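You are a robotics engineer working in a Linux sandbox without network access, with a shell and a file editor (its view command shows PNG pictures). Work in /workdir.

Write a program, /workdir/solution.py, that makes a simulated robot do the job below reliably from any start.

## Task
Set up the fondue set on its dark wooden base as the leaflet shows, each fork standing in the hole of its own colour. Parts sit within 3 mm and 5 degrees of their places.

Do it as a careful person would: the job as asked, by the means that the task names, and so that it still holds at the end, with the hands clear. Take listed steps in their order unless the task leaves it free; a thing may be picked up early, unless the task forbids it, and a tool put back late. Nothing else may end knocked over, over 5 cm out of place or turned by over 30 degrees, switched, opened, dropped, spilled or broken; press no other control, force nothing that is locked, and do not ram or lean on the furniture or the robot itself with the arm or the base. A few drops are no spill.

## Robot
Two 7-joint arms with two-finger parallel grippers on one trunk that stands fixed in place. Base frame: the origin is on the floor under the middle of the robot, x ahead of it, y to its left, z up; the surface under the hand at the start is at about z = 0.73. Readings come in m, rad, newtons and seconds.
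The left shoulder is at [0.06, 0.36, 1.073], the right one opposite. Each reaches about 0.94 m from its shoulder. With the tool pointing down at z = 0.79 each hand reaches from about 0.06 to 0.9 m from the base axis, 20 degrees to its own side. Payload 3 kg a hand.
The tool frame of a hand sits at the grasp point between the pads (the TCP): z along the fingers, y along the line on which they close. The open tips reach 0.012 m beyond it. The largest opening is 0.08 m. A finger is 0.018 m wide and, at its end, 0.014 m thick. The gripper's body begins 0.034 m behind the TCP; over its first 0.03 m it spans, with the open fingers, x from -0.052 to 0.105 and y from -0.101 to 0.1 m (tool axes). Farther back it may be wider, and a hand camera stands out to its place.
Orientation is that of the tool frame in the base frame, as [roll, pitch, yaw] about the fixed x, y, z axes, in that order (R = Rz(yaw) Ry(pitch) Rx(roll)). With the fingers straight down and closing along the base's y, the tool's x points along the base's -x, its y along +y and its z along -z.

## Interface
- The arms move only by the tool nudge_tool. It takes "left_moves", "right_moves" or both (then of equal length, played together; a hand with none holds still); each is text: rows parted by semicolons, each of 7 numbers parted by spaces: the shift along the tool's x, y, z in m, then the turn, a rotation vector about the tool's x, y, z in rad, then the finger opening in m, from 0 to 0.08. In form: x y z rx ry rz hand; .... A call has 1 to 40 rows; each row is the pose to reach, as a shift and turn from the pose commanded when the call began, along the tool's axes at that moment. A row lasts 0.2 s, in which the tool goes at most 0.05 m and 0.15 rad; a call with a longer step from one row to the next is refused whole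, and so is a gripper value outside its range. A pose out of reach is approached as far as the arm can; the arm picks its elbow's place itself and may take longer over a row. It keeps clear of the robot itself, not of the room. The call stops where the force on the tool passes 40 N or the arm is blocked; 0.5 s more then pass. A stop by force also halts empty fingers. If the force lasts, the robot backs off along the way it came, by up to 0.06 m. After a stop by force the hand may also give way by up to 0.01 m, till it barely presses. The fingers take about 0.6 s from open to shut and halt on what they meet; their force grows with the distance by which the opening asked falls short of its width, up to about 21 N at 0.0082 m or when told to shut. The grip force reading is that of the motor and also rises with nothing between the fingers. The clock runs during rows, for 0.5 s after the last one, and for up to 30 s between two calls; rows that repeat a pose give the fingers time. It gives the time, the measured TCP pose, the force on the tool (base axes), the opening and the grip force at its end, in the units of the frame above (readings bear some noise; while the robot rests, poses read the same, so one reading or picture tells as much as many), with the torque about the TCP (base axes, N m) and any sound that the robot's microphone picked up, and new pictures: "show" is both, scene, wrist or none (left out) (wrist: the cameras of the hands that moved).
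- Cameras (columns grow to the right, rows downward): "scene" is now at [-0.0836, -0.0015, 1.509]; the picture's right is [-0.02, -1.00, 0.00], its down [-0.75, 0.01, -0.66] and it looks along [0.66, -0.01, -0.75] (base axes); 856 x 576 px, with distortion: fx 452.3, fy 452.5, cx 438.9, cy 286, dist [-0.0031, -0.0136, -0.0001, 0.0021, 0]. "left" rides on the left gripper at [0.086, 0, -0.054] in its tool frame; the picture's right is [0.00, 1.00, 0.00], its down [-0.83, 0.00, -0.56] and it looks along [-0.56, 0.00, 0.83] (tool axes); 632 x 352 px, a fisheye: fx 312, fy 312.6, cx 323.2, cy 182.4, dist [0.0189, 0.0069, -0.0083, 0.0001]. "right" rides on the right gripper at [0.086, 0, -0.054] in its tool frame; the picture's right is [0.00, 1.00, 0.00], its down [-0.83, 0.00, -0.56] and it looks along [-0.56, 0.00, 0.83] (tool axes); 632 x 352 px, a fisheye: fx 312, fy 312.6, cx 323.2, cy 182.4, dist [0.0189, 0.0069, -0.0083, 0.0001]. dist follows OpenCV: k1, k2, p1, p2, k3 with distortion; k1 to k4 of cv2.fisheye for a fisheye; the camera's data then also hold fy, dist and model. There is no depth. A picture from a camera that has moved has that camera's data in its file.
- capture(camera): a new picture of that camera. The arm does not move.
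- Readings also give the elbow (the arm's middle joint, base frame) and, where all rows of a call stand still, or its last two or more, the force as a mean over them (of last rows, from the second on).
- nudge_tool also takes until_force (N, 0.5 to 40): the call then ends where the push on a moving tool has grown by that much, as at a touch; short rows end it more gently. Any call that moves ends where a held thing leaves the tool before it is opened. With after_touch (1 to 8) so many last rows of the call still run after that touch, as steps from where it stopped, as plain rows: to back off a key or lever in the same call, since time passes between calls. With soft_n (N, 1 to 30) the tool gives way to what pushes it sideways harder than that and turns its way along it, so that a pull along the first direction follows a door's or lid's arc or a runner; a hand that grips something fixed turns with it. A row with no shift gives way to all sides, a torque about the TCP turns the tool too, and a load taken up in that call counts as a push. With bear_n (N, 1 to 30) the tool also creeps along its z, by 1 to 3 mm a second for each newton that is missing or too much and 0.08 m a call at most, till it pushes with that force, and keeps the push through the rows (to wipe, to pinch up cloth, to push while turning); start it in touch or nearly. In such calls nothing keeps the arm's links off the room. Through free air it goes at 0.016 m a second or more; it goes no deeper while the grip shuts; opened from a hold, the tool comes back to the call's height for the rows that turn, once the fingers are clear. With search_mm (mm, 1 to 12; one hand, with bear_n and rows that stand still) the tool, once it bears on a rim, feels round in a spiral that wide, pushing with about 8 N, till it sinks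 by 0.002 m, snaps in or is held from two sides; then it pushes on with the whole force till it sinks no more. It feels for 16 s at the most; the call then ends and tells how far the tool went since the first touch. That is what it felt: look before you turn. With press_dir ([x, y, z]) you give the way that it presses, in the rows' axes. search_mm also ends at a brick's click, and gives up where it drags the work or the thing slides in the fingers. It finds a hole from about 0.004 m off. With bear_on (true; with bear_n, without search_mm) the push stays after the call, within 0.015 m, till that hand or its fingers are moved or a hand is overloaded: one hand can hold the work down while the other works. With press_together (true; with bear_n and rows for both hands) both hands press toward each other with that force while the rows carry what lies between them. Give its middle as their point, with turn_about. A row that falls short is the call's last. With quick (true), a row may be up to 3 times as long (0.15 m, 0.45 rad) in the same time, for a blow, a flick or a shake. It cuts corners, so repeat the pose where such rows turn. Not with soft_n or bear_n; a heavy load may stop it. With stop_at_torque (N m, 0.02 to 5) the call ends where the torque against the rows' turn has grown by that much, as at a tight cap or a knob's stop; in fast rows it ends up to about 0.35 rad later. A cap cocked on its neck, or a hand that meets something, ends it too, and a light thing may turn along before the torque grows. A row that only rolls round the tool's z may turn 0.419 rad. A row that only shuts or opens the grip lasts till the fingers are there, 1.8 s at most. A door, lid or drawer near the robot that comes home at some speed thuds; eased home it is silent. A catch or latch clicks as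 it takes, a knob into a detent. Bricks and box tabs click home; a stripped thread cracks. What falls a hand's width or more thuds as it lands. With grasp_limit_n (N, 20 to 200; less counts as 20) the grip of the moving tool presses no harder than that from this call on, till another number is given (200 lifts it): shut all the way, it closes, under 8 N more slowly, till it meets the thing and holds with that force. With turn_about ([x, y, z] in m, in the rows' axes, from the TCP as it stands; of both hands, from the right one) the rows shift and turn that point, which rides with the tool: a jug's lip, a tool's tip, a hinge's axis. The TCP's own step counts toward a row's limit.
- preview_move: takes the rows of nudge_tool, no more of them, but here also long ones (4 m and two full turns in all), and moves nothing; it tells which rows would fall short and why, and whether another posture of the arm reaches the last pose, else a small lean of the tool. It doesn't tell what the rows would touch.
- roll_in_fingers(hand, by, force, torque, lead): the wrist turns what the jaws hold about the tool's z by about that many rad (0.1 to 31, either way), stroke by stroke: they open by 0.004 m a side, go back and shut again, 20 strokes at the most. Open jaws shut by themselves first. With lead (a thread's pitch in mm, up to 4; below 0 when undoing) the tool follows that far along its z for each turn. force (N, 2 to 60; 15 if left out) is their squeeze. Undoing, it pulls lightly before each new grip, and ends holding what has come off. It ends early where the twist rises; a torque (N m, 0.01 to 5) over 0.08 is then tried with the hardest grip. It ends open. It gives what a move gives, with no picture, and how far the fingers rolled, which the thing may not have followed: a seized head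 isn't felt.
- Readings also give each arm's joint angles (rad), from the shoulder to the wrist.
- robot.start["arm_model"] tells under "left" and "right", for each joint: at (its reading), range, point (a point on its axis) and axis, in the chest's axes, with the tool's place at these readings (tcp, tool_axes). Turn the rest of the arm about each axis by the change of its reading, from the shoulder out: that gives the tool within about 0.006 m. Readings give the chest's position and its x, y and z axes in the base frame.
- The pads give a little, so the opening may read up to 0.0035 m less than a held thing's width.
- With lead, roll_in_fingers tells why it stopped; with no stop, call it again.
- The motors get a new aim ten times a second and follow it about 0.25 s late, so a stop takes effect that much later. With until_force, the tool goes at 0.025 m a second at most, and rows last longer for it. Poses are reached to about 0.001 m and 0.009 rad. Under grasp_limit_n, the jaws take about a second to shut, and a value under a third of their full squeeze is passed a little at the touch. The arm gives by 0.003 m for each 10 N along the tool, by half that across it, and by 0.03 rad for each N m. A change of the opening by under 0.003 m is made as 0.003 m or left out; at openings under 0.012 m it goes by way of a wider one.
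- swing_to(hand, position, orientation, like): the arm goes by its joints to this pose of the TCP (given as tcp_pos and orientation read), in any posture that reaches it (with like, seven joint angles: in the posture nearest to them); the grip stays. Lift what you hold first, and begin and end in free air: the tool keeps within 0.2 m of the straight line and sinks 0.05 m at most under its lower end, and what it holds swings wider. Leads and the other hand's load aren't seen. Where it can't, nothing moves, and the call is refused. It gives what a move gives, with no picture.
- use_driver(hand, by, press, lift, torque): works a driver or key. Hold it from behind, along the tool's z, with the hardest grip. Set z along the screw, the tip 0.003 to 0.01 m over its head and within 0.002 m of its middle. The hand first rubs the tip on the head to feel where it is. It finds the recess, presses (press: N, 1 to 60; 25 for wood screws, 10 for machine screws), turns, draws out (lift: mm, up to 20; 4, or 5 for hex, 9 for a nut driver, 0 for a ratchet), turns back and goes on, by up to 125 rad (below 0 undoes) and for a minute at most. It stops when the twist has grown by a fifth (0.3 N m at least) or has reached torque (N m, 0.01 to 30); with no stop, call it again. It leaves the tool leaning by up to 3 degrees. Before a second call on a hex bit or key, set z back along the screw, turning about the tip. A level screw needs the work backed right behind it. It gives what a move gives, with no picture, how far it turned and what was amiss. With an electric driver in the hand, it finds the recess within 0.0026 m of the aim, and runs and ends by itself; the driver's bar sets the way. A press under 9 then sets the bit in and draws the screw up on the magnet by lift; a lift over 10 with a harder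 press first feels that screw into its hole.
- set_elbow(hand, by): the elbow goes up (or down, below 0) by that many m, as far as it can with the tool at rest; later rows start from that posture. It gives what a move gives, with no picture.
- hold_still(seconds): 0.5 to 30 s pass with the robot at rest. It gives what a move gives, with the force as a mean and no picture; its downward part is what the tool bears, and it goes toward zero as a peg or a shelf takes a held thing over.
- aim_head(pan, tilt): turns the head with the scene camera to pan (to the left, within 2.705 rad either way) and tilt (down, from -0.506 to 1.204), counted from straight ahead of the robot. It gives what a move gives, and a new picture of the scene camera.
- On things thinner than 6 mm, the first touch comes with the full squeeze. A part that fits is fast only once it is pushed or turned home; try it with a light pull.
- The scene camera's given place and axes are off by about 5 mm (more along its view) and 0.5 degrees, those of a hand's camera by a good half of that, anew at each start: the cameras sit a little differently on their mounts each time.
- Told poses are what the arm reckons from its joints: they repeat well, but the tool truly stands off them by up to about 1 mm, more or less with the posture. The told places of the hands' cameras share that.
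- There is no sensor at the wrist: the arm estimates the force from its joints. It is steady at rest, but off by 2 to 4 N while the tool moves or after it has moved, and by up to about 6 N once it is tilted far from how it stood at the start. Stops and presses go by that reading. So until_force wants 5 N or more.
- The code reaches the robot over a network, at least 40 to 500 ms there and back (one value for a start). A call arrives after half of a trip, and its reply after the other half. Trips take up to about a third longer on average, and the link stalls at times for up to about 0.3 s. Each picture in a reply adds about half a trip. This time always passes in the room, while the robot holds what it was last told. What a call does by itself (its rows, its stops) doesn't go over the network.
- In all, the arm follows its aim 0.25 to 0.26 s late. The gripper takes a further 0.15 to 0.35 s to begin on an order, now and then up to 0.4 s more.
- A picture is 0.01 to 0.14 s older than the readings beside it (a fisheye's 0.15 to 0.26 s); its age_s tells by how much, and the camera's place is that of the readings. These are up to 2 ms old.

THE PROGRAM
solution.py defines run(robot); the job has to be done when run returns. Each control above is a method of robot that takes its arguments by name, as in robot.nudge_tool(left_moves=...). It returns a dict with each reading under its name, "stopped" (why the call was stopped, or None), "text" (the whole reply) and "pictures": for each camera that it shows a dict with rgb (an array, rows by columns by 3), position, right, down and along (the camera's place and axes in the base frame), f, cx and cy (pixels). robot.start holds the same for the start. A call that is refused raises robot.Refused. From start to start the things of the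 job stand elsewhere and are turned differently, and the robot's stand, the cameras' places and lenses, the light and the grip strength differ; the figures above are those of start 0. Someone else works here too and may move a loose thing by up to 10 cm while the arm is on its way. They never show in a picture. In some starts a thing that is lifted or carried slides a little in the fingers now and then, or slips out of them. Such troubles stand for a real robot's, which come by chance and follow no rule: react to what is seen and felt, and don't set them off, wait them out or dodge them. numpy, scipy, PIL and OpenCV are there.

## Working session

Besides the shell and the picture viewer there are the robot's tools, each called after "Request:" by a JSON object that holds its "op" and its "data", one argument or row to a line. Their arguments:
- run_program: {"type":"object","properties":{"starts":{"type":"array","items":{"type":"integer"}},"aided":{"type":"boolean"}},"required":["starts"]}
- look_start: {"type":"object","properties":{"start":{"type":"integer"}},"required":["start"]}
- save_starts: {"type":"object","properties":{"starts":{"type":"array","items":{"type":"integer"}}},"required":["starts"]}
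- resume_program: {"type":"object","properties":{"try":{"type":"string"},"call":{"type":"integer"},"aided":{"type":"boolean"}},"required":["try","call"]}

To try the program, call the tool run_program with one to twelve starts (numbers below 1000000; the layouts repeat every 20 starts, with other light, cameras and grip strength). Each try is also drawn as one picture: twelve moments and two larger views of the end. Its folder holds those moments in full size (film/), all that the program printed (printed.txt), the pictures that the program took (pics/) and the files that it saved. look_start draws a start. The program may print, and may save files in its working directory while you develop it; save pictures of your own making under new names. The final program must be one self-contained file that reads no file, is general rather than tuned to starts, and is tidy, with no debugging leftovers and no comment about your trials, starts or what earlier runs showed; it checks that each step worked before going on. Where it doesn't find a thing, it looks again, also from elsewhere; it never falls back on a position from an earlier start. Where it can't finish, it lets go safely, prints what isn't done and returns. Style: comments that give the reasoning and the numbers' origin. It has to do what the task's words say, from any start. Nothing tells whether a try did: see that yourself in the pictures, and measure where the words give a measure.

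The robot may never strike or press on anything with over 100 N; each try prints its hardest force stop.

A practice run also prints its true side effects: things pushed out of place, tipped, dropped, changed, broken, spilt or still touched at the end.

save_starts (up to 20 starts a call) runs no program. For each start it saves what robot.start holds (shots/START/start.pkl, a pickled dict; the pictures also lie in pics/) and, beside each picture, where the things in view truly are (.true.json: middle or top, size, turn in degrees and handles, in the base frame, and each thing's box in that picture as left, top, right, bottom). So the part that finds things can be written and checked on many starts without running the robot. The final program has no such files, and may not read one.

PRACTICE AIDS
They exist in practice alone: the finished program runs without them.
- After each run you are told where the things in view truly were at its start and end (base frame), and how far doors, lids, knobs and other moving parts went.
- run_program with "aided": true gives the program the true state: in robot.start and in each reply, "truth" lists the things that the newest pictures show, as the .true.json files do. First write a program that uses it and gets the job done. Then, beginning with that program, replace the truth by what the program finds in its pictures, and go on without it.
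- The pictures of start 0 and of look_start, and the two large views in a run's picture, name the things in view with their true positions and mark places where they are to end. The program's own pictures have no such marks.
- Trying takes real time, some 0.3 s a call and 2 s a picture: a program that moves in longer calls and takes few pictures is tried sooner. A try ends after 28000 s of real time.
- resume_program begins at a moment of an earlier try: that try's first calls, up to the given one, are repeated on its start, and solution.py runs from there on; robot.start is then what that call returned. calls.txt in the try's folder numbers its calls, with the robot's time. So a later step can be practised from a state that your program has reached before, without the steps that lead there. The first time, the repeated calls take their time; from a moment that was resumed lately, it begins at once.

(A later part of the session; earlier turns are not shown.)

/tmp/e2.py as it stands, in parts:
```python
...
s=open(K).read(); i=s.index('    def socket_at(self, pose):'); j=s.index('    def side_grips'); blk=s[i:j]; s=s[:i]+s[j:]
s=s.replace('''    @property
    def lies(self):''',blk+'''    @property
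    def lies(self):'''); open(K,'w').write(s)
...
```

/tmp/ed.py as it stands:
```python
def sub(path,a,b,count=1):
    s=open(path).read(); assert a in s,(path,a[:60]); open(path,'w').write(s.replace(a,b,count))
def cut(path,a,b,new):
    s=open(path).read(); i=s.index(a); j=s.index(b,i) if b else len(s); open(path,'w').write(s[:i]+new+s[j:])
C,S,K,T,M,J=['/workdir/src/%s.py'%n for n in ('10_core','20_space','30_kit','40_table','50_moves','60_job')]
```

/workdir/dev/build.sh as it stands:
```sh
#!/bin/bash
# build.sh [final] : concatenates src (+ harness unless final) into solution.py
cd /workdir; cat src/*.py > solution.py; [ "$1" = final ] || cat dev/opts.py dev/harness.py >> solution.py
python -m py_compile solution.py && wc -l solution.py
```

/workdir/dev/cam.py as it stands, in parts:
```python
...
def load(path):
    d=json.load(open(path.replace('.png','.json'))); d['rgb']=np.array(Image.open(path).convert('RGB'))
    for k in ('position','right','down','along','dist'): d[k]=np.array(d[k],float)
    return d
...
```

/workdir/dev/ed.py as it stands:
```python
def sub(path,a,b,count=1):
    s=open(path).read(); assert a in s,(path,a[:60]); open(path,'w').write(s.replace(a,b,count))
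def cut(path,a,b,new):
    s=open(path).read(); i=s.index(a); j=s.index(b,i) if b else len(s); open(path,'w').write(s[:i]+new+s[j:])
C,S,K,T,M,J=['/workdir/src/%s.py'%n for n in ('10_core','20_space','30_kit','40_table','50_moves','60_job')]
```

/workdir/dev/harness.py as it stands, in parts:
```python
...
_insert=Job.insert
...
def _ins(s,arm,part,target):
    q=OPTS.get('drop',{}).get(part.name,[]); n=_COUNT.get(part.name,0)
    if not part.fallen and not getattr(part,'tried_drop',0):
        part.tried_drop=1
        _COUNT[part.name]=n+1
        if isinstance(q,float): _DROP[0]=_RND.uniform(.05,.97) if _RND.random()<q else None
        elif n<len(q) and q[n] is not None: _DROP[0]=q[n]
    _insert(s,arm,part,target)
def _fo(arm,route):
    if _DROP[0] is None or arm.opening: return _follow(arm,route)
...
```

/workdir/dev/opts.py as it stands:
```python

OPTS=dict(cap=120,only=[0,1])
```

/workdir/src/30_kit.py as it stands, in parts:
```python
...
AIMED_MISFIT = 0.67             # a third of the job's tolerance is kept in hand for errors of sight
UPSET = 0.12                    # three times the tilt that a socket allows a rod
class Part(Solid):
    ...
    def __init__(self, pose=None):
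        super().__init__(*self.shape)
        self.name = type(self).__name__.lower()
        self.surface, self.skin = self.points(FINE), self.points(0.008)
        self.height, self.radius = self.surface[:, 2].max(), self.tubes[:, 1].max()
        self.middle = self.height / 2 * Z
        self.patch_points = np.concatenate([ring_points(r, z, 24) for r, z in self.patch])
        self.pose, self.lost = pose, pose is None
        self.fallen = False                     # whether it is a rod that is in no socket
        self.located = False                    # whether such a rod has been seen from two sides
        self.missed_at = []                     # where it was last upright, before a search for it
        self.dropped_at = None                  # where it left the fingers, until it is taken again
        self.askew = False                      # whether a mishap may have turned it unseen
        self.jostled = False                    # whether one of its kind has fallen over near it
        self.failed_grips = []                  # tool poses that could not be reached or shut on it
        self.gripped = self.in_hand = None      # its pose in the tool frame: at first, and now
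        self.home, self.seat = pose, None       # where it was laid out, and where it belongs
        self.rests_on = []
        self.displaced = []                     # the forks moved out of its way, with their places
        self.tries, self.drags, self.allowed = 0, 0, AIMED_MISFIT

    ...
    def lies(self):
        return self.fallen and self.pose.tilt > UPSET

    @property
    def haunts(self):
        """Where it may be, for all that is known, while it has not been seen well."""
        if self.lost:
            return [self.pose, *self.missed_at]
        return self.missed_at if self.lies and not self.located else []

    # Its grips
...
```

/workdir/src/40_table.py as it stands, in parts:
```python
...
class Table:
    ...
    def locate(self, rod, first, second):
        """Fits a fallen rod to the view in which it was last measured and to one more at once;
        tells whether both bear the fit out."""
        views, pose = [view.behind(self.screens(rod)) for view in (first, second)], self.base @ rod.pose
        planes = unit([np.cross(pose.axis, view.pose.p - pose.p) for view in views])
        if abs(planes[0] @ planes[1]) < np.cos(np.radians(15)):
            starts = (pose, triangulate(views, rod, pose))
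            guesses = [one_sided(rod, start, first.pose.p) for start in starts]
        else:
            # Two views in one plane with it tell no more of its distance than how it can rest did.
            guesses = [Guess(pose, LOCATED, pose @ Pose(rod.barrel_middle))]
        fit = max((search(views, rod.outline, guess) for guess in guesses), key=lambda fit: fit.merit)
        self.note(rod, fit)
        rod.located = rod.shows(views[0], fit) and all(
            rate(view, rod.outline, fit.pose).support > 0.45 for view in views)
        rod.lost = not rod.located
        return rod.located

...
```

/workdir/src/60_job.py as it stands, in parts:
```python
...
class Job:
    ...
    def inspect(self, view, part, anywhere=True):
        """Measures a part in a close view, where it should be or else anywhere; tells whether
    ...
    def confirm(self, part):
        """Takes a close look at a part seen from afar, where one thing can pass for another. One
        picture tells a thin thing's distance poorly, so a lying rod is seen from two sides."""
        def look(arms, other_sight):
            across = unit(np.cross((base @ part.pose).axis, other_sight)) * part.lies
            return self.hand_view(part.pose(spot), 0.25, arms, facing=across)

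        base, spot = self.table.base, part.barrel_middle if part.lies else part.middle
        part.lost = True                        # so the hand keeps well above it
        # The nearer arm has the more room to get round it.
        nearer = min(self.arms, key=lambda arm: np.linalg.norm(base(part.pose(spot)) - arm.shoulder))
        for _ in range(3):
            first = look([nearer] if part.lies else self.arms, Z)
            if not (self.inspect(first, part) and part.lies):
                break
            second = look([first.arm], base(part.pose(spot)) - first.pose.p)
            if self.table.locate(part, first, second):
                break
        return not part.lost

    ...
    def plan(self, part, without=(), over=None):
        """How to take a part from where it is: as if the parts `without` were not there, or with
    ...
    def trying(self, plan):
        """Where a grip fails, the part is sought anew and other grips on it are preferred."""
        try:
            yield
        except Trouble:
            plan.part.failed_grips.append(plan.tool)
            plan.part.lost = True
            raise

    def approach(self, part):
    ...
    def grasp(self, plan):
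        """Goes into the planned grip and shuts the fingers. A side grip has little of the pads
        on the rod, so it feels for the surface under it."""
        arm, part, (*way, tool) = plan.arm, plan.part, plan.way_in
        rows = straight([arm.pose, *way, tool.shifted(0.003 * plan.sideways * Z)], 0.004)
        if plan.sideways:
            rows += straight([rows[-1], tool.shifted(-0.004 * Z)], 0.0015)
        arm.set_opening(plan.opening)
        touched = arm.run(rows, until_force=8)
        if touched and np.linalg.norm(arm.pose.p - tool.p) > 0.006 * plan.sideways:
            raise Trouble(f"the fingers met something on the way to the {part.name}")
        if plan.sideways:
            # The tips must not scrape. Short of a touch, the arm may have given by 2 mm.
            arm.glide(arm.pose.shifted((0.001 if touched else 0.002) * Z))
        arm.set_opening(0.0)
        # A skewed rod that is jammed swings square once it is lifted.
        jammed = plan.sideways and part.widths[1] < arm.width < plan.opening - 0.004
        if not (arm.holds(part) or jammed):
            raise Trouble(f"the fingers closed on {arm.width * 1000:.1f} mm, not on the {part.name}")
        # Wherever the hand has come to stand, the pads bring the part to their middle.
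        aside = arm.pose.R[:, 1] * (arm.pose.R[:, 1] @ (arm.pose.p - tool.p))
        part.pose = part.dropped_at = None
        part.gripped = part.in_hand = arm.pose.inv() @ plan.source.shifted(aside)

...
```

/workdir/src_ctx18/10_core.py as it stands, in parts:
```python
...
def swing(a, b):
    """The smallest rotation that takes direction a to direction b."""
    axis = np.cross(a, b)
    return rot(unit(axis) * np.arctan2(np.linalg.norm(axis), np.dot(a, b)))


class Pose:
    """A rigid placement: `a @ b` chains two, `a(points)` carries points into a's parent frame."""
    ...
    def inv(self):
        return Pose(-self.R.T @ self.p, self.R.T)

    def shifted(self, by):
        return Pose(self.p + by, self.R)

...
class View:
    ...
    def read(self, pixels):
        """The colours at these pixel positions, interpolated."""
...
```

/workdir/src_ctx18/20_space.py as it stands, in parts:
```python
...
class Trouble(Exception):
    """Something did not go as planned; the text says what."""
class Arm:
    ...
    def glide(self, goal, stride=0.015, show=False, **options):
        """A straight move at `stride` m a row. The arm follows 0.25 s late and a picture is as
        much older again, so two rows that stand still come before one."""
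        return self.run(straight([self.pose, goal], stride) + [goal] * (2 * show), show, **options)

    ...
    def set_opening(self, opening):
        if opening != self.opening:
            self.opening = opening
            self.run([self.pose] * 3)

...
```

```bash
cd /workdir; sed -n 200,288p src/40_table.py; echo ......; sed -n 365,460p src/40_table.py
```

```text
    def heights(self, *but):
        level = self.base.p[2] - BOARD_THICKNESS
        heights = HeightMap(level, HeightMap(level))
        heights.add(self.base(np.concatenate(
            [FIXTURE_SURFACE, self.leaflet(LEAFLET_SURFACE)]
            + [part.pose(part.surface) for part in self.standing(*but)])))
        heights.clutter.add(self.base(np.concatenate(
            [self.clutter] + [DOUBT + pose.p + part.height * Z
                              for part in self.standing(*but) for pose in part.haunts])))
        return heights

    def beyond_board(self, level):
        """How far each cell of the height map is outside the board."""
        local = self.base.inv()(HeightMap.places(level))[..., :2]
        return np.max(np.maximum(BOARD[0][:2] - local, local - BOARD[1][:2]), -1)

    def note_clutter(self, view):
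        """Clear edges round the board that no known thing explains are taken as the rims of
        other things, up to 45 mm high. The wood's grain stays under the threshold."""
        level = self.base.p[2] - BOARD_THICKNESS
        floor = HeightMap.places(level)
        outside = self.beyond_board(level)
        bare = (outside > 0) & (outside < 0.25)
        bare[bare] = view.behind(self.screens()).sees(floor[bare])
        bare = cv2.erode(bare.astype(np.uint8), np.ones((9, 9))) > 0
        rims = floor[bare & (np.sum(np.abs(slopes(view, floor)) ** 2, -1) > 0.5)]
        sight = view.pose.p - rims
        self.clutter = self.base.inv()(np.concatenate(
            [rims + z * sight / sight[:, 2:] for z in (0.015, 0.03, 0.045)]))

    def is_free(self, part, pose):
        """Whether the middle of a part at this pose would be outside all that is known."""
        middle = pose(part.middle)
        # A fork may lean on the leaflet, whose place is known to a few mm only.
        back, face = leaflet_span(middle[2] + BOARD_THICKNESS + 0.01)
        bodies = [(Pose(), (*BLOCKS[1][1][:2], DECK)),
                  (self.leaflet @ Pose((back + face) / 2 * Y), (LEAFLET_HALF, (face - back) / 2, 1))]
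        bodies += [(other.pose @ Pose(other.middle), other.middle + 0.7 * other.radius * (X + Y))
                   for other in self.standing(part) if not other.lost]
        return not any(np.all(np.abs(body.inv()(middle)) < half) for body, half in bodies)

    def vacant(self, part):
        """The poses in which a rod could stand in a socket that no other part takes up."""
        return [Pose(socket) for socket in part.sockets
                if all(np.linalg.norm(other.pose.p - socket) > 0.01 for other in self.standing(part))]

    def open_places(self, arm, rod):
        """Poses in which a rod would lie with its barrel flat on the board, or on the bare table beside
        it, and have room for a hand over either end: the best two for each way that it can point."""
        def room(points, yaw):
            turns = np.tile([[tool_turn(yaw)], [tool_turn(yaw + np.pi)]], (1, len(points), 1, 1))
            # The fingers have 7 mm to either side of it, as it may not come to lie just there.
            return arm.score(heights, np.array([points + TIP_LENGTH * Z] * 2), turns,
                             2 * rod.barrel[0] + 0.014).max(0)

        heights, stations, places = self.heights(rod), np.arange(0, rod.height, 0.01), []
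        spots = self.base(grid((0.4, 0.02), (0.25, 0.02), (0, 1)).reshape(-1, 3) + np.mean(BOARD, 0))
        spots[:, 2] = heights.heights[heights.cells(spots)] + rod.barrel[0]
        for yaw in self.base.yaw + np.arange(4) * np.pi / 2:
            spines = spots[:, None] + np.outer(stations, heading(yaw))
            ground = heights.heights[heights.cells(spines[:, stations < rod.barrel[2]])]
            spines = spines[(np.ptp(ground, axis=1) < 0.001) & (ground[:, 0] < self.base.p[2] + 0.001)
                            & (heights.gap(spines, 0.02) > 0) & (heights.clutter.gap(spines, 0.04) > 0)]
            feet, scores = spines[:, 0], np.minimum(room(spines[:, 2], yaw), room(spines[:, -1], yaw))
            # The board is the surer ground, and a short way the safer.
            merits = scores + 30 * feet[:, 2] - np.linalg.norm(feet - self.base(rod.pose.p), axis=1)
            for _ in range(2):
                if np.any(scores > 0.6):
                    foot = feet[np.argmax(np.where(scores > 0.6, merits, -np.inf))]
                    places.append(Pose(foot, rot(yaw * Z) @ rot(np.pi / 2 * Y)))
                    scores[np.linalg.norm(feet - foot, axis=1) < 0.15] = 0
        return places

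    def way_out(self, arm, rod):
        """The least shift along the ground that draws a rod, just gripped, from under other parts
        and has room for the hand; none if there is no such shift."""
        heights, roofs, pose = self.heights(), HeightMap(0), arm.pose @ rod.in_hand
        for part in self.of((Ring, Pot, Collar)):
            roofs.add(self.base(part.pose(part.surface)))
        ways = []
        for end in (1, -1):
            shifts = np.outer(np.arange(0, 0.16, 0.005), end * unit(pose.axis * (1, 1, 0))) + 0.003 * Z
            turns = np.tile(arm.pose.R, (len(shifts), 1, 1))
            room = arm.score(heights, arm.pose.p + shifts, turns, arm.width)
            out = roofs.gap(pose(rod.skin) + shifts[:, None], 0.005) > -0.005
            ways += list(shifts[np.logical_and.accumulate(room > 0) & out])
        return min(ways, key=np.linalg.norm, default=0 * Z)

......
        for tilt in np.radians(np.arange(0, 49, 12)):
            levels = np.arange(floor.level, top + 0.008, 0.015) + part.radius * np.sin(tilt) / 2
            for turn in np.linspace(0, 2 * np.pi, int(30 * np.sin(tilt)) + 1, endpoint=False):
                R = rot(tilt * heading(turn))
                for level in levels:
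                    places = Pose((*drop[:2], level), R)(window)
                    scores = roundness(view, part.circles, places, R[:, 2])
                    guesses += [(scores[cell], Pose(places[cell], R)) for cell in peaks(scores, 2)]
        resting = [(score, pose) for score, pose in guesses if abs(floor.gap(pose(part.skin))) < 0.015]
        return [pose for _, pose in sorted(resting, key=lambda guess: -guess[0])[:10]]

    def rod_guesses(self, view, rod):
        """Poses in which a fallen rod, lying or on end, would look like a bar in the picture."""
        level, eye = self.base.p[2] + rod.barrel[0], view.pose.p
        floor, guesses = self.heights(*self.of(Rod)), []
        for place, way in bars(view, rod, level, self.within_sight(view, level)):
            # A leg's ends are alike. A rod that stands on end points away from under the camera.
            on_end = abs(unit(np.cross(way, eye - place))[2]) < 0.15
            for way in [way, -way][:1 + bool(rod.period)] + [Z] * int(on_end):
                guesses += resting(floor, rod, place, way, eye)
        view = view.behind(self.screens(rod))
        return [pose for pose in guesses if view.sees(pose(rod.patch_points)).any()]

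    def find(self, view, part, decoys=()):
        """Searches the whole picture for a part, except at the places of things that have already
        passed for it; notes its pose and tells if it is there."""
        if part.pose and not part.fallen:
            part.missed_at = [part.pose]
        guesses = (self.rod_guesses if isinstance(part, Rod) else self.round_guesses)(view, part)
        if part.circles and part.dropped_at:
            guesses += self.dropped_guesses(view, part)
        poses = [self.base.inv() @ guess for guess in guesses] + self.vacant(part)
        fits = [self.measure(view, part, pose) for pose in [part.pose, *poses]
                if pose and self.is_free(part, pose)]
        twins = [(twin, (self.base @ twin.pose).inv()) for twin in self.standing(part)
                 if type(twin) is type(part) and not twin.lost]

        def is_new(fit):
            # What lies in line with another part of its kind is that part, seen at a wrong depth.
            beyond = 2 * fit.pose(part.patch_points.mean(0)) - view.pose.p
            return (self.is_free(part, self.base.inv() @ fit.pose)
                    and not any(twin.hides(local([beyond]), local(view.pose.p)) for twin, local in twins)
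                    and all(np.linalg.norm(fit.pose(part.middle) - decoy) > 0.03 for decoy in decoys))

        fits = [fit for fit in fits if fit and is_new(fit)]
        best = max(fits, key=lambda fit: fit.support * np.sqrt(fit.in_view), default=None)
        return self.note(part, best)
```

```bash
cd /workdir; grep -n "def plan_viewpoint" -A42 src/50_moves.py; grep -n "def unit" -A4 src/10_core.py; grep -n "\.lies\|located" src/*.py
```

```text
205:def plan_viewpoint(arms, heights, target, distance, slant, facing):
206-    """The arm and tool pose whose camera has a free view of a point from this distance, or from
207-    a little further if need be, and as nearly as may be at this slant from the vertical and
208-    along `facing`, either way."""
209-    R = np.array([tool_turn(yaw, np.radians(lean)) for yaw in TURNS[::2] for lean in range(-30, 31, 15)])
210-    along = R @ CAMERA_MOUNT.axis
211-    options = []
212-    for arm, further in itertools.product(arms, (0, 0.05, 0.1)):
213-        p = target - (distance + further) * along - R @ CAMERA_MOUNT.p
214-        sight = target - np.linspace(0.06, distance, 40)[:, None] * along[:, None]
215-        scores = [arm.score(layer, p, R, FULL_OPENING) for layer in (heights, heights.clutter)]
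216-        score = np.minimum.reduce([*scores, heights.gap(sight, 0.01) / 0.01])
217-        merit = (score - 0.05 * np.abs(Posture(arm, p, R).roll) - 5 * further
218-                 - 0.3 * np.linalg.norm(p - arm.pose.p, axis=1)
219-                 - 0.4 * np.abs(np.arccos(-along[:, 2]) - slant)
220-                 + 0.7 * np.minimum(np.abs(along @ facing), 0.6))
221-        options += [(merit[i], arm, Pose(p[i], R[i])) for i in np.flatnonzero(score > 0.3)]
222-    if not options:
223-        raise Trouble("no hand camera can get a view there")
224-    return max(options, key=lambda option: option[0])[1:]
225-
226-
227-def turning(arm, start, goal):
228-    """The tool's orientation as a function of the share of the way, and the whole angle. The
229-    lean and the turn about the vertical are blended apart, and the turn goes the way round
230-    that keeps the last joint within its range."""
231-    leans, yaws, rolls = [], [], []
232-    for pose in (start, goal):
233-        lean, away = swing(-Z, pose.axis), pose.p - arm.shoulder
234-        leans.append(rotvec(lean))
235-        yaws.append(Pose(R=lean.T @ pose.R @ DOWN).yaw)
236-        rolls.append(np.arctan2(away[1], away[0]) - arm.mirror * Posture(arm, pose.p, pose.R).roll)
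237-    lean, turn = leans[1] - leans[0], rolls[1] - rolls[0]
238-    turn += wrap(yaws[1] - yaws[0] - turn)
239-    return (lambda t: rot(leans[0] + t * lean) @ rot((yaws[0] + t * turn) * Z) @ DOWN,
240-            abs(turn) + np.linalg.norm(lean))
241-
242-
243-def cheapest_way(places, tolls):
244-    """The rows and columns of the cheapest way over a grid of places, from the middle of its first
245-    row to the middle of its last. A step costs its length times the toll where it is taken."""
246-    index = np.arange(tolls.size).reshape(tolls.shape)
247-    steps = [(index[:-1], index[1:]), (index[:, :-1], index[:, 1:]),
31:def unit(v):
32-    v = np.asarray(v, float)
33-    return v / (np.linalg.norm(v, axis=-1, keepdims=True) + 1e-12)
34-
35-
src/30_kit.py:126:        self.located = False                    # whether such a rod has been seen from two sides
src/30_kit.py:193:        return self.missed_at if self.lies and not self.located else []
src/40_table.py:295:        if rod.located and not rod.lost:
src/40_table.py:315:        rod.located = rod.shows(views[0], fit) and all(
src/40_table.py:317:        rod.lost = not rod.located
src/40_table.py:318:        return rod.located
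src/40_table.py:339:        part.located &= not part.lost
src/60_job.py:138:            across = unit(np.cross((base @ part.pose).axis, other_sight)) * part.lies
src/60_job.py:141:        base, spot = self.table.base, part.barrel_middle if part.lies else part.middle
src/60_job.py:146:            first = look([nearer] if part.lies else self.arms, Z)
src/60_job.py:147:            if not (self.inspect(first, part) and part.lies):
src/60_job.py:229:        if part.lies:
src/60_job.py:274:        drag = rod.lies and rod.drags < 4 and plan_drag(
src/60_job.py:279:        rod.drags, rod.located = rod.drags + 1, False
src/60_job.py:326:            if part.lies and not part.located and not part.lost:
src/60_job.py:353:            elif seen and (part.located or not part.lies):
```

```bash
cd /workdir; python - <<'E'
exec(open('dev/ed.py').read())
sub(K,'''        return self.fallen and self.pose.tilt > UPSET

''','''        return self.fallen and self.pose.tilt > UPSET

    @property
    def strays(self):
        """Whether it is a rod in no socket, or one that may only seem to be in one, as two grips
        running have missed it."""
        return self.fallen or bool(self.sockets) and self.misses > 1

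''')
sub(K,'''        return self.missed_at if self.lies and not self.located else []''','''        return self.missed_at if self.fallen and not self.located else []''')
sub(K,'''        self.tries, self.drags, self.allowed = 0, 0, AIMED_MISFIT''','''        self.tries, self.misses, self.drags, self.allowed = 0, 0, 0, AIMED_MISFIT''')
sub(K,'''# tool poses that could not be reached or shut on it''','''# tool poses that missed it, or set it down badly''')
sub(J,'''so a lying rod is seen from two sides."""''','''so a stray rod is seen from two sides."""''')
sub(J,'''.axis, other_sight)) * part.lies''','''.axis, other_sight))''')
sub(J,'''            first = look([nearer] if part.lies else self.arms, Z)
            if not (self.inspect(first, part) and part.lies):''','''            first = look([nearer], Z) if part.lies else look(self.arms, 0 * Z)
            if not (self.inspect(first, part) and part.strays):''')
sub(J,'''            if part.lies and not part.located and not part.lost:''','''            if part.strays and not part.located and not part.lost:''')
sub(J,'''(part.located or not part.lies)''','''(part.located or not part.strays)''')
sub(J,'''            plan.part.lost = True
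            raise''','''            plan.part.lost = True
            plan.part.misses += 1
            raise''')
sub(J,'''        part.pose = part.dropped_at = None
''','''        part.pose, part.dropped_at, part.misses = None, None, 0
''')
sub(T,'''"""Fits a fallen rod to the view''','''"""Fits a stray rod to the view''')
E
ls runs/047_start628/state_*; printf "\nOPTS=dict(cap=60,state='/workdir/runs/047_start628/state_137.pkl',only=None)\n" > dev/opts.py; sed -n '/^if OPTS.get(.state.)/,/^if OPTS.get(.goon/p' dev/harness.py; python - <<'E'
import pickle
d=pickle.load(open('/workdir/runs/047_start628/state_137.pkl','rb'))
for i,p in enumerate(d['parts']): print(i,p['kind'],p['pose'][0].round(3),p['seat'][0].round(3),p['lost'],p['fallen'])
print(d['steps'])
E
```

```text
runs/047_start628/state_015.pkl
runs/047_start628/state_027.pkl
runs/047_start628/state_028.pkl
runs/047_start628/state_040.pkl
runs/047_start628/state_053.pkl
runs/047_start628/state_058.pkl
runs/047_start628/state_071.pkl
runs/047_start628/state_077.pkl
runs/047_start628/state_095.pkl
runs/047_start628/state_125.pkl
runs/047_start628/state_137.pkl
runs/047_start628/state_147.pkl
runs/047_start628/state_152.pkl
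runs/047_start628/state_157.pkl
runs/047_start628/state_163.pkl
runs/047_start628/state_168.pkl
runs/047_start628/state_173.pkl
runs/047_start628/state_179.pkl
runs/047_start628/state_277.pkl
runs/047_start628/state_291.pkl
runs/047_start628/state_300.pkl
runs/047_start628/state_403.pkl
runs/047_start628/state_414.pkl
runs/047_start628/state_439.pkl
runs/047_start628/state_457.pkl
runs/047_start628/state_470.pkl
runs/047_start628/state_482.pkl
runs/047_start628/state_542.pkl
runs/047_start628/state_564.pkl
runs/047_start628/state_585.pkl
runs/047_start628/state_605.pkl
runs/047_start628/state_620.pkl
runs/047_start628/state_691.pkl
runs/047_start628/state_712.pkl
runs/047_start628/state_731.pkl
runs/047_start628/state_750.pkl
runs/047_start628/state_769.pkl
runs/047_start628/state_788.pkl
runs/047_start628/state_807.pkl
runs/047_start628/state_828.pkl
runs/047_start628/state_835.pkl
runs/047_start628/state_848.pkl
runs/047_start628/state_870.pkl
runs/047_start628/state_881.pkl
runs/047_start628/state_893.pkl
if OPTS.get('state'):
    def _w(s):
        _restore(s,OPTS['state']); s.steps=s.steps[:OPTS.get('upto',14)]
    Job.prepare=_w
if OPTS.get('goon'):
0 Leg [0.248 0.143 0.03 ] [ 0.051 -0.03   0.012] False True
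1 Leg [-0.095  0.163  0.003] [-0.051 -0.03   0.012] False False
2 Leg [-0.14   0.163  0.003] [0.    0.059 0.012] False False
3 Fork [0.183 0.152 0.   ] [ 0.127 -0.05   0.01 ] False False
4 Fork [0.219 0.144 0.   ] [-0.127  0.05   0.01 ] False True
5 Fork [-0.127 -0.05   0.01 ] [0.127 0.05  0.01 ] False False
6 Fork [0.31  0.152 0.   ] [0.127 0.    0.01 ] False False
7 Fork [0.352 0.152 0.   ] [-0.127 -0.05   0.01 ] False False
8 Fork [0.395 0.152 0.   ] [-0.127  0.05   0.01 ] False False
9 Crown [-0.    -0.001  0.04 ] [0.   0.   0.04] False False
10 Ring [-0.329 -0.019  0.007] [0.    0.    0.089] False False
11 Collar [-0.249  0.141  0.   ] [0.    0.    0.164] False False
12 Pot [0.378 0.022 0.005] [0.    0.    0.093] False False
13 Cup [-0.001 -0.001  0.01 ] [0.   0.   0.01] False False
[13, 9, 0, 1, 2, 10, 12, 11, 7, 4, 8, 3, 6, 5]
```

```bash
cd /workdir; python - <<'E'
exec(open('dev/ed.py').read())
sub('/workdir/dev/harness.py',"s.steps=s.steps[:OPTS.get('upto',14)]","s.steps=s.steps[:OPTS.get('upto',14)]\n        if OPTS.get('parts'): s.steps=[s.table.parts[i] for i in OPTS['parts']]; s.table.parts=[p for i,p in enumerate(s.table.parts) if i not in OPTS.get('forget',[])]")
E
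printf "\nOPTS=dict(cap=45,state='/workdir/runs/047_start628/state_137.pkl',parts=[4],forget=[0])\n" > dev/opts.py; dev/build.sh
```

```text
2872 solution.py
```

Request:
{"op": "resume_program", "data": {
  "try": "047_start628",
  "call": 137,
  "aided": true
}}

```text
start 628: the program ran to its end; ended at 543 s after 0 calls; force stops 0; side effects: none; picture: runs/050_start628/film.png
truly, at the start (base frame, m): burner cup middle [0.53, -0.008, 0.748], turned -167.0 degrees; burner crown middle [0.554, 0.149, 0.75], turned -169.0 degrees; stand leg middle [0.615, -0.15, 0.786], turned 90.0 degrees; stand leg middle [0.615, -0.195, 0.786], turned 90.0 degrees; stand leg middle [0.615, -0.24, 0.786], turned 90.0 degrees; pot ring middle [0.795, -0.43, 0.751], turned 90.0 degrees; cheese pot middle [0.755, 0.278, 0.779], turned -171.0 degrees; splash collar middle [0.637, -0.35, 0.751], turned 90.0 degrees; fondue fork middle [0.625, 0.253, 0.836], turned 90.0 degrees; fondue fork middle [0.625, 0.127, 0.836], turned 90.0 degrees; fondue fork middle [0.625, 0.295, 0.836], turned 90.0 degrees; fondue fork middle [0.625, 0.085, 0.836], turned 90.0 degrees; fondue fork middle [0.625, 0.211, 0.836], turned 90.0 degrees; fondue fork middle [0.625, 0.169, 0.836], turned 90.0 degrees; fondue leaflet middle [0.45, -0.3, 0.863], turned 90.0 degrees; fondue parts board middle [0.715, -0.1, 0.749], turned 90.0 degrees
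truly, at the end (base frame, m): burner cup middle [0.777, -0.101, 0.767], turned -141.0 degrees; burner crown middle [0.776, -0.101, 0.79], turned -147.0 degrees; stand leg middle [0.831, -0.015, 0.766], turned 61.0 degrees; stand leg middle [0.615, -0.195, 0.786], turned 90.0 degrees; stand leg middle [0.615, -0.24, 0.786], turned 90.0 degrees; pot ring middle [0.795, -0.43, 0.751], turned 90.0 degrees; cheese pot middle [0.755, 0.278, 0.779], turned -171.0 degrees; splash collar middle [0.637, -0.35, 0.751], turned 90.0 degrees; fondue fork middle [0.625, 0.253, 0.836], turned 90.0 degrees; fondue fork middle [0.53, 0.126, 0.773], turned 90.0 degrees; fondue fork middle [0.625, 0.295, 0.836], turned 90.0 degrees; fondue fork middle [0.625, 0.085, 0.836], turned 90.0 degrees; fondue fork middle [0.625, 0.211, 0.836], turned 90.0 degrees; fondue fork middle [0.602, -0.032, 0.745], turned -25.0 degrees; teal t-shirt middle [0.518, 0.578, 0.752], its own corners (two of the hem, then the upper outer ends) [[0.476, 0.598, 0.731], [0.511, 0.564, 0.752], [0.434, 0.645, 0.733], [0.486, 0.504, 0.731]], the middle of its top edge [0.618, 0.656, 0.734], 24% lying open; fondue leaflet middle [0.45, -0.3, 0.863], turned 90.0 degrees
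                                          ~^^^^^^^^^^
  File "solution.py", line 2818, in _ca
    parts=[dict(kind=type(p).__name__,pose=_pz(p.pose),seat=_pz(p.seat),home=_pz(p.home),drop=_pz(p.dropped_at),tint=getattr(p,'tint',None),allowed=p.allowed,lost=p.lost,jostled=p.jostled,fallen=p.fallen,askew=p.askew,rests=[ix(q) for q in p.rests_on]) for p in T.parts]),open('state_%03d.pkl'%_P.n,'wb'))
                                                                                                                                                                                                                                 ~~^^^
ValueError: <<run_path>.Leg object at 0x7fd7205934d0> is not in list
 TROUBLES  misfits fo119.9 []
```

```bash
cd /workdir; python - <<'E'
exec(open('dev/ed.py').read())
H='/workdir/dev/harness.py'
sub(H,"; s.table.parts=[p for i,p in enumerate(s.table.parts) if i not in OPTS.get('forget',[])]","")
sub(H,"""    _insert(s,arm,part,target)
""","""        q=OPTS.get('stand',{}).get(part.name,[])
        if n<len(q) and q[n] is not None:
            B=s.table.base; p=part.home.p+np.array(q[n][:2]+(0,)); p[2]=0
            over=Pose(B(p)+0.075*Z,(B@part.home).R@Pose().R); cur=arm.pose@part.in_hand; over.R=swing(cur.axis,Z)@cur.R
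            arm.glide(over@part.in_hand.inv(),0.006); arm.glide(arm.pose.shifted(-0.09*Z),0.002,until_force=6); arm.glide(arm.pose.shifted(0.001*Z))
            arm.set_opening(0.04); arm.glide(arm.pose.shifted(0.05*Z),0.01); arm.set_opening(0.0)
            print('PRACTICE STAND'); raise Trouble('practice drop')
    _insert(s,arm,part,target)
""")
E
printf "\nOPTS=dict(cap=500,goon=True,only=[0,1,2,3,8,9,10,11],stand=dict(fork=[(0.012,0.003),(0.0,-0.04),(-0.011,-0.004),(0.02,-0.03)],leg=[(0.0,-0.035),(-0.02,0.0)]))\n" > dev/opts.py; dev/build.sh
```

```text
2879 solution.py
```

Request:
{"op": "run_program", "data": {
  "starts": [1001,612,628,604],
  "aided": true
}}

```text
start 1001: the program ran to its end; ended at 994 s after 287 calls; force stops 0; side effects: none; picture: runs/051_start1001/film.png
truly, at the start (base frame, m): burner cup middle [0.485, 0.174, 0.753], turned -177.0 degrees; burner crown middle [0.558, -0.161, 0.751], turned 37.0 degrees; stand leg middle [0.565, -0.25, 0.786], turned 90.0 degrees; stand leg middle [0.565, -0.295, 0.786], turned 90.0 degrees; stand leg middle [0.565, -0.34, 0.786], turned 90.0 degrees; pot ring middle [0.745, -0.53, 0.751], turned 90.0 degrees; cheese pot middle [0.785, 0.111, 0.779], turned 134.0 degrees; splash collar middle [0.587, -0.45, 0.751], turned 90.0 degrees; fondue fork middle [0.575, 0.153, 0.836], turned 90.0 degrees; fondue fork middle [0.575, 0.027, 0.836], turned 90.0 degrees; fondue fork middle [0.575, 0.195, 0.836], turned 90.0 degrees; fondue fork middle [0.575, -0.015, 0.836], turned 90.0 degrees; fondue fork middle [0.575, 0.111, 0.836], turned 90.0 degrees; fondue fork middle [0.575, 0.069, 0.836], turned 90.0 degrees; fondue leaflet middle [0.4, -0.4, 0.863], turned 90.0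 degrees; fondue parts board middle [0.665, -0.2, 0.749], turned 90.0 degrees
truly, at the end (base frame, m): burner cup middle [0.726, -0.2, 0.767], turned 153.0 degrees; burner crown middle [0.726, -0.2, 0.79], turned 0.0 degrees; stand leg middle [0.756, -0.149, 0.794], turned 82.0 degrees; stand leg middle [0.755, -0.252, 0.794], turned 45.0 degrees; stand leg middle [0.565, -0.34, 0.786], turned 90.0 degrees; pot ring middle [0.745, -0.53, 0.751], turned 90.0 degrees; cheese pot middle [0.785, 0.111, 0.779], turned 134.0 degrees; splash collar middle [0.587, -0.45, 0.751], turned 90.0 degrees; fondue fork middle [0.776, -0.327, 0.846], turned 90.0 degrees; fondue fork middle [0.726, -0.327, 0.846], turned -91.0 degrees; fondue fork middle [0.676, -0.327, 0.846], turned 90.0 degrees; fondue fork middle [0.776, -0.073, 0.846], turned 90.0 degrees; fondue fork middle [0.576, 0.111, 0.836], turned 90.0 degrees; fondue fork middle [0.574, 0.069, 0.836], turned 90.0 degrees; fondue leaflet middle [0.4, -0.4, 0.863], turned 90.0 degrees; teal t-shirt middle [0.468, 0.478, 0.752], its own corners (two of the hem, then the upper outer ends) [[0.426, 0.498, 0.731], [0.461, 0.464, 0.752], [0.384, 0.545, 0.733], [0.436, 0.404, 0.731]], the middle of its top edge [0.568, 0.556, 0.734], 24% lying open
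 TROUBLES #73 PD, #101 PD, #131 PD, #164 PD, #206 PD, #214 the fingers met something on the way to the fork, #244 PD misfits cu0.2 cr0.3 le0.2 le0.3 fo0.4 fo0.3 fo0.3 fo0.2 []

start 612: the program ran to its end; ended at 1306 s after 298 calls; force stops 0; side effects: none; picture: runs/051_start612/film.png
truly, at the start (base frame, m): burner cup middle [0.466, 0.21, 0.757], turned 140.0 degrees; burner crown middle [0.45, 0.106, 0.748], turned -153.0 degrees; stand leg middle [0.515, -0.1, 0.786], turned 90.0 degrees; stand leg middle [0.515, -0.145, 0.786], turned 90.0 degrees; stand leg middle [0.515, -0.19, 0.786], turned 90.0 degrees; pot ring middle [0.695, -0.38, 0.751], turned 90.0 degrees; cheese pot middle [0.669, 0.327, 0.779], turned -20.0 degrees; splash collar middle [0.537, -0.3, 0.751], turned 90.0 degrees; fondue fork middle [0.525, 0.303, 0.836], turned 90.0 degrees; fondue fork middle [0.525, 0.177, 0.836], turned 90.0 degrees; fondue fork middle [0.525, 0.345, 0.836], turned 90.0 degrees; fondue fork middle [0.525, 0.135, 0.836], turned 90.0 degrees; fondue fork middle [0.525, 0.261, 0.836], turned 90.0 degrees; fondue fork middle [0.525, 0.219, 0.836], turned 90.0 degrees; peg middle [0.355, 0.305, 0.738], turned -175.0 degrees; peg middle [0.36, 0.25, 0.738], turned 174.0 degrees
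truly, at the end (base frame, m): burner cup middle [0.677, -0.049, 0.767], turned 111.0 degrees; burner crown middle [0.678, -0.048, 0.79], turned 180.0 degrees; stand leg middle [0.706, 0.001, 0.794], turned 90.0 degrees; stand leg middle [0.469, -0.186, 0.746], turned 142.0 degrees; stand leg middle [0.515, -0.19, 0.786], turned 90.0 degrees; pot ring middle [0.695, -0.38, 0.751], turned 90.0 degrees; cheese pot middle [0.669, 0.327, 0.779], turned -20.0 degrees; splash collar middle [0.537, -0.3, 0.751], turned 90.0 degrees; fondue fork middle [0.727, -0.176, 0.846], turned 90.0 degrees; fondue fork middle [0.677, -0.177, 0.846], turned 90.0 degrees; fondue fork middle [0.627, -0.177, 0.846], turned 87.0 degrees; fondue fork middle [0.727, 0.077, 0.846], turned -90.0 degrees; fondue fork middle [0.525, 0.261, 0.836], turned 90.0 degrees; fondue fork middle [0.525, 0.219, 0.836], turned 90.0 degrees; teal t-shirt middle [0.418, 0.628, 0.752], its own corners (two of the hem, then the upper outer ends) [[0.376, 0.648, 0.731], [0.411, 0.614, 0.752], [0.334, 0.695, 0.733], [0.386, 0.554, 0.731]], the middle of its top edge [0.517, 0.706, 0.734], 24% lying open
 TROUBLES #51 PD, #79 PD, #86 no grip on the leg had room and reach, #92 no grip on the leg had room and reach, #98 no grip on the leg had room and reach, #104 no grip on the leg had room and reach, #110 no grip on the leg had room and reach, #116 no grip on the leg had room and reach, #122 no grip on the leg had room and reach, #125 the leg did not get to its place, #136 PD, #144 the fingers met something on the way to the fork, #173 PD, #205 PD, #242 PD, #297 the leg did not get to its place misfits cu0.5 cr0.5 le0.2 leinf fo0.6 fo0.1 fo0.5 fo0.2 []

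start 628: the program ran to its end; ended at 1115 s after 316 calls; force stops 0; side effects: none; picture: runs/051_start628/film.png
truly, at the start (base frame, m): burner cup middle [0.53, -0.008, 0.748], turned -167.0 degrees; burner crown middle [0.554, 0.149, 0.75], turned -169.0 degrees; stand leg middle [0.615, -0.15, 0.786], turned 90.0 degrees; stand leg middle [0.615, -0.195, 0.786], turned 90.0 degrees; stand leg middle [0.615, -0.24, 0.786], turned 90.0 degrees; pot ring middle [0.795, -0.43, 0.751], turned 90.0 degrees; cheese pot middle [0.755, 0.278, 0.779], turned -171.0 degrees; splash collar middle [0.637, -0.35, 0.751], turned 90.0 degrees; fondue fork middle [0.625, 0.253, 0.836], turned 90.0 degrees; fondue fork middle [0.625, 0.127, 0.836], turned 90.0 degrees; fondue fork middle [0.625, 0.295, 0.836], turned 90.0 degrees; fondue fork middle [0.625, 0.085, 0.836], turned 90.0 degrees; fondue fork middle [0.625, 0.211, 0.836], turned 90.0 degrees; fondue fork middle [0.625, 0.169, 0.836], turned 90.0 degrees; fondue leaflet middle [0.45, -0.3, 0.863], turned 90.0 degrees; fondue parts board middle [0.715, -0.1, 0.749], turned 90.0 degrees
truly, at the end (base frame, m): burner cup middle [0.778, -0.1, 0.767], turned -69.0 degrees; burner crown middle [0.778, -0.099, 0.79], turned -61.0 degrees; stand leg middle [0.807, -0.049, 0.794], turned -96.0 degrees; stand leg middle [0.806, -0.151, 0.794], turned 52.0 degrees; stand leg middle [0.615, -0.24, 0.786], turned 90.0 degrees; pot ring middle [0.795, -0.43, 0.751], turned 90.0 degrees; cheese pot middle [0.755, 0.278, 0.779], turned -171.0 degrees; splash collar middle [0.637, -0.35, 0.751], turned 90.0 degrees; fondue fork middle [0.827, -0.227, 0.846], turned 90.0 degrees; fondue fork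 middle [0.777, -0.227, 0.846], turned 86.0 degrees; fondue fork middle [0.727, -0.227, 0.846], turned 90.0 degrees; fondue fork middle [0.827, 0.027, 0.846], turned 90.0 degrees; fondue fork middle [0.625, 0.211, 0.836], turned 90.0 degrees; fondue fork middle [0.625, 0.169, 0.836], turned 90.0 degrees; teal t-shirt middle [0.518, 0.578, 0.752], its own corners (two of the hem, then the upper outer ends) [[0.476, 0.598, 0.731], [0.511, 0.564, 0.752], [0.434, 0.645, 0.733], [0.486, 0.504, 0.731]], the middle of its top edge [0.618, 0.656, 0.734], 24% lying open; fondue leaflet middle [0.45, -0.3, 0.863], turned 90.0 degrees
 TROUBLES #51 PD, #82 PD, #115 PD, #163 PD, #201 PD, #245 PD misfits cu0.6 cr0.6 le0.1 le0.2 fo0.6 fo0.4 fo0.2 fo0.4 []

start 604: the program ran to its end; ended at 1216 s after 374 calls; force stops 0; side effects: none; picture: runs/051_start604/film.png
truly, at the start (base frame, m): burner cup middle [0.713, 0.04, 0.757], turned -103.0 degrees; burner crown middle [0.809, -0.124, 0.747], turned 44.0 degrees; stand leg middle [0.735, 0.1, 0.786], turned -90.0 degrees; stand leg middle [0.735, 0.145, 0.786], turned -90.0 degrees; stand leg middle [0.735, 0.19, 0.786], turned -90.0 degrees; pot ring middle [0.555, 0.38, 0.751], turned -90.0 degrees; cheese pot middle [0.484, -0.259, 0.779], turned -173.0 degrees; splash collar middle [0.713, 0.3, 0.751], turned -90.0 degrees; fondue fork middle [0.725, -0.303, 0.836], turned -90.0 degrees; fondue fork middle [0.725, -0.177, 0.836], turned -90.0 degrees; fondue fork middle [0.725, -0.345, 0.836], turned -90.0 degrees; fondue fork middle [0.725, -0.135, 0.836], turned -90.0 degrees; fondue fork middle [0.725, -0.261, 0.836], turned -90.0 degrees; fondue fork middle [0.725, -0.219, 0.836],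 turned -90.0 degrees; fondue base middle [0.573, 0.05, 0.761], turned -90.0 degrees; fondue parts board middle [0.635, 0.05, 0.749], turned -90.0 degrees
truly, at the end (base frame, m): burner cup middle [0.573, 0.05, 0.767], turned 92.0 degrees; burner crown middle [0.572, 0.05, 0.79], turned -60.0 degrees; stand leg middle [0.543, -0.001, 0.794], turned -141.0 degrees; stand leg middle [0.543, 0.102, 0.794], turned -40.0 degrees; stand leg middle [0.735, 0.19, 0.786], turned -90.0 degrees; pot ring middle [0.555, 0.38, 0.751], turned -90.0 degrees; cheese pot middle [0.484, -0.259, 0.779], turned -173.0 degrees; splash collar middle [0.713, 0.3, 0.751], turned -90.0 degrees; fondue fork middle [0.523, 0.177, 0.846], turned 90.0 degrees; fondue fork middle [0.573, 0.177, 0.846], turned 90.0 degrees; fondue fork middle [0.623, 0.177, 0.846], turned -91.0 degrees; fondue fork middle [0.725, -0.135, 0.836], turned 90.0 degrees; fondue fork middle [0.725, -0.261, 0.836], turned -90.0 degrees; fondue fork middle [0.623, -0.077, 0.846], turned 90.0 degrees; serviette middle [0.39, -0.723, 0.747], its own corners [[0.393, -0.654, 0.733], [0.321, -0.71, 0.731], [0.37, -0.859, 0.731], [0.47, -0.72, 0.731]], 34% lying open
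 TROUBLES #41 PD, #50 the fingers met something on the way to the fork, #55 the fingers met something on the way to the fork, #96 PD, #176 PD, #204 PD, #237 PD, #278 PD, #314 SLIP misfits cu0.3 cr0.3 le0.2 le0.2 fo0.6 fo0.2 fo0.4 fo0.3 []
```

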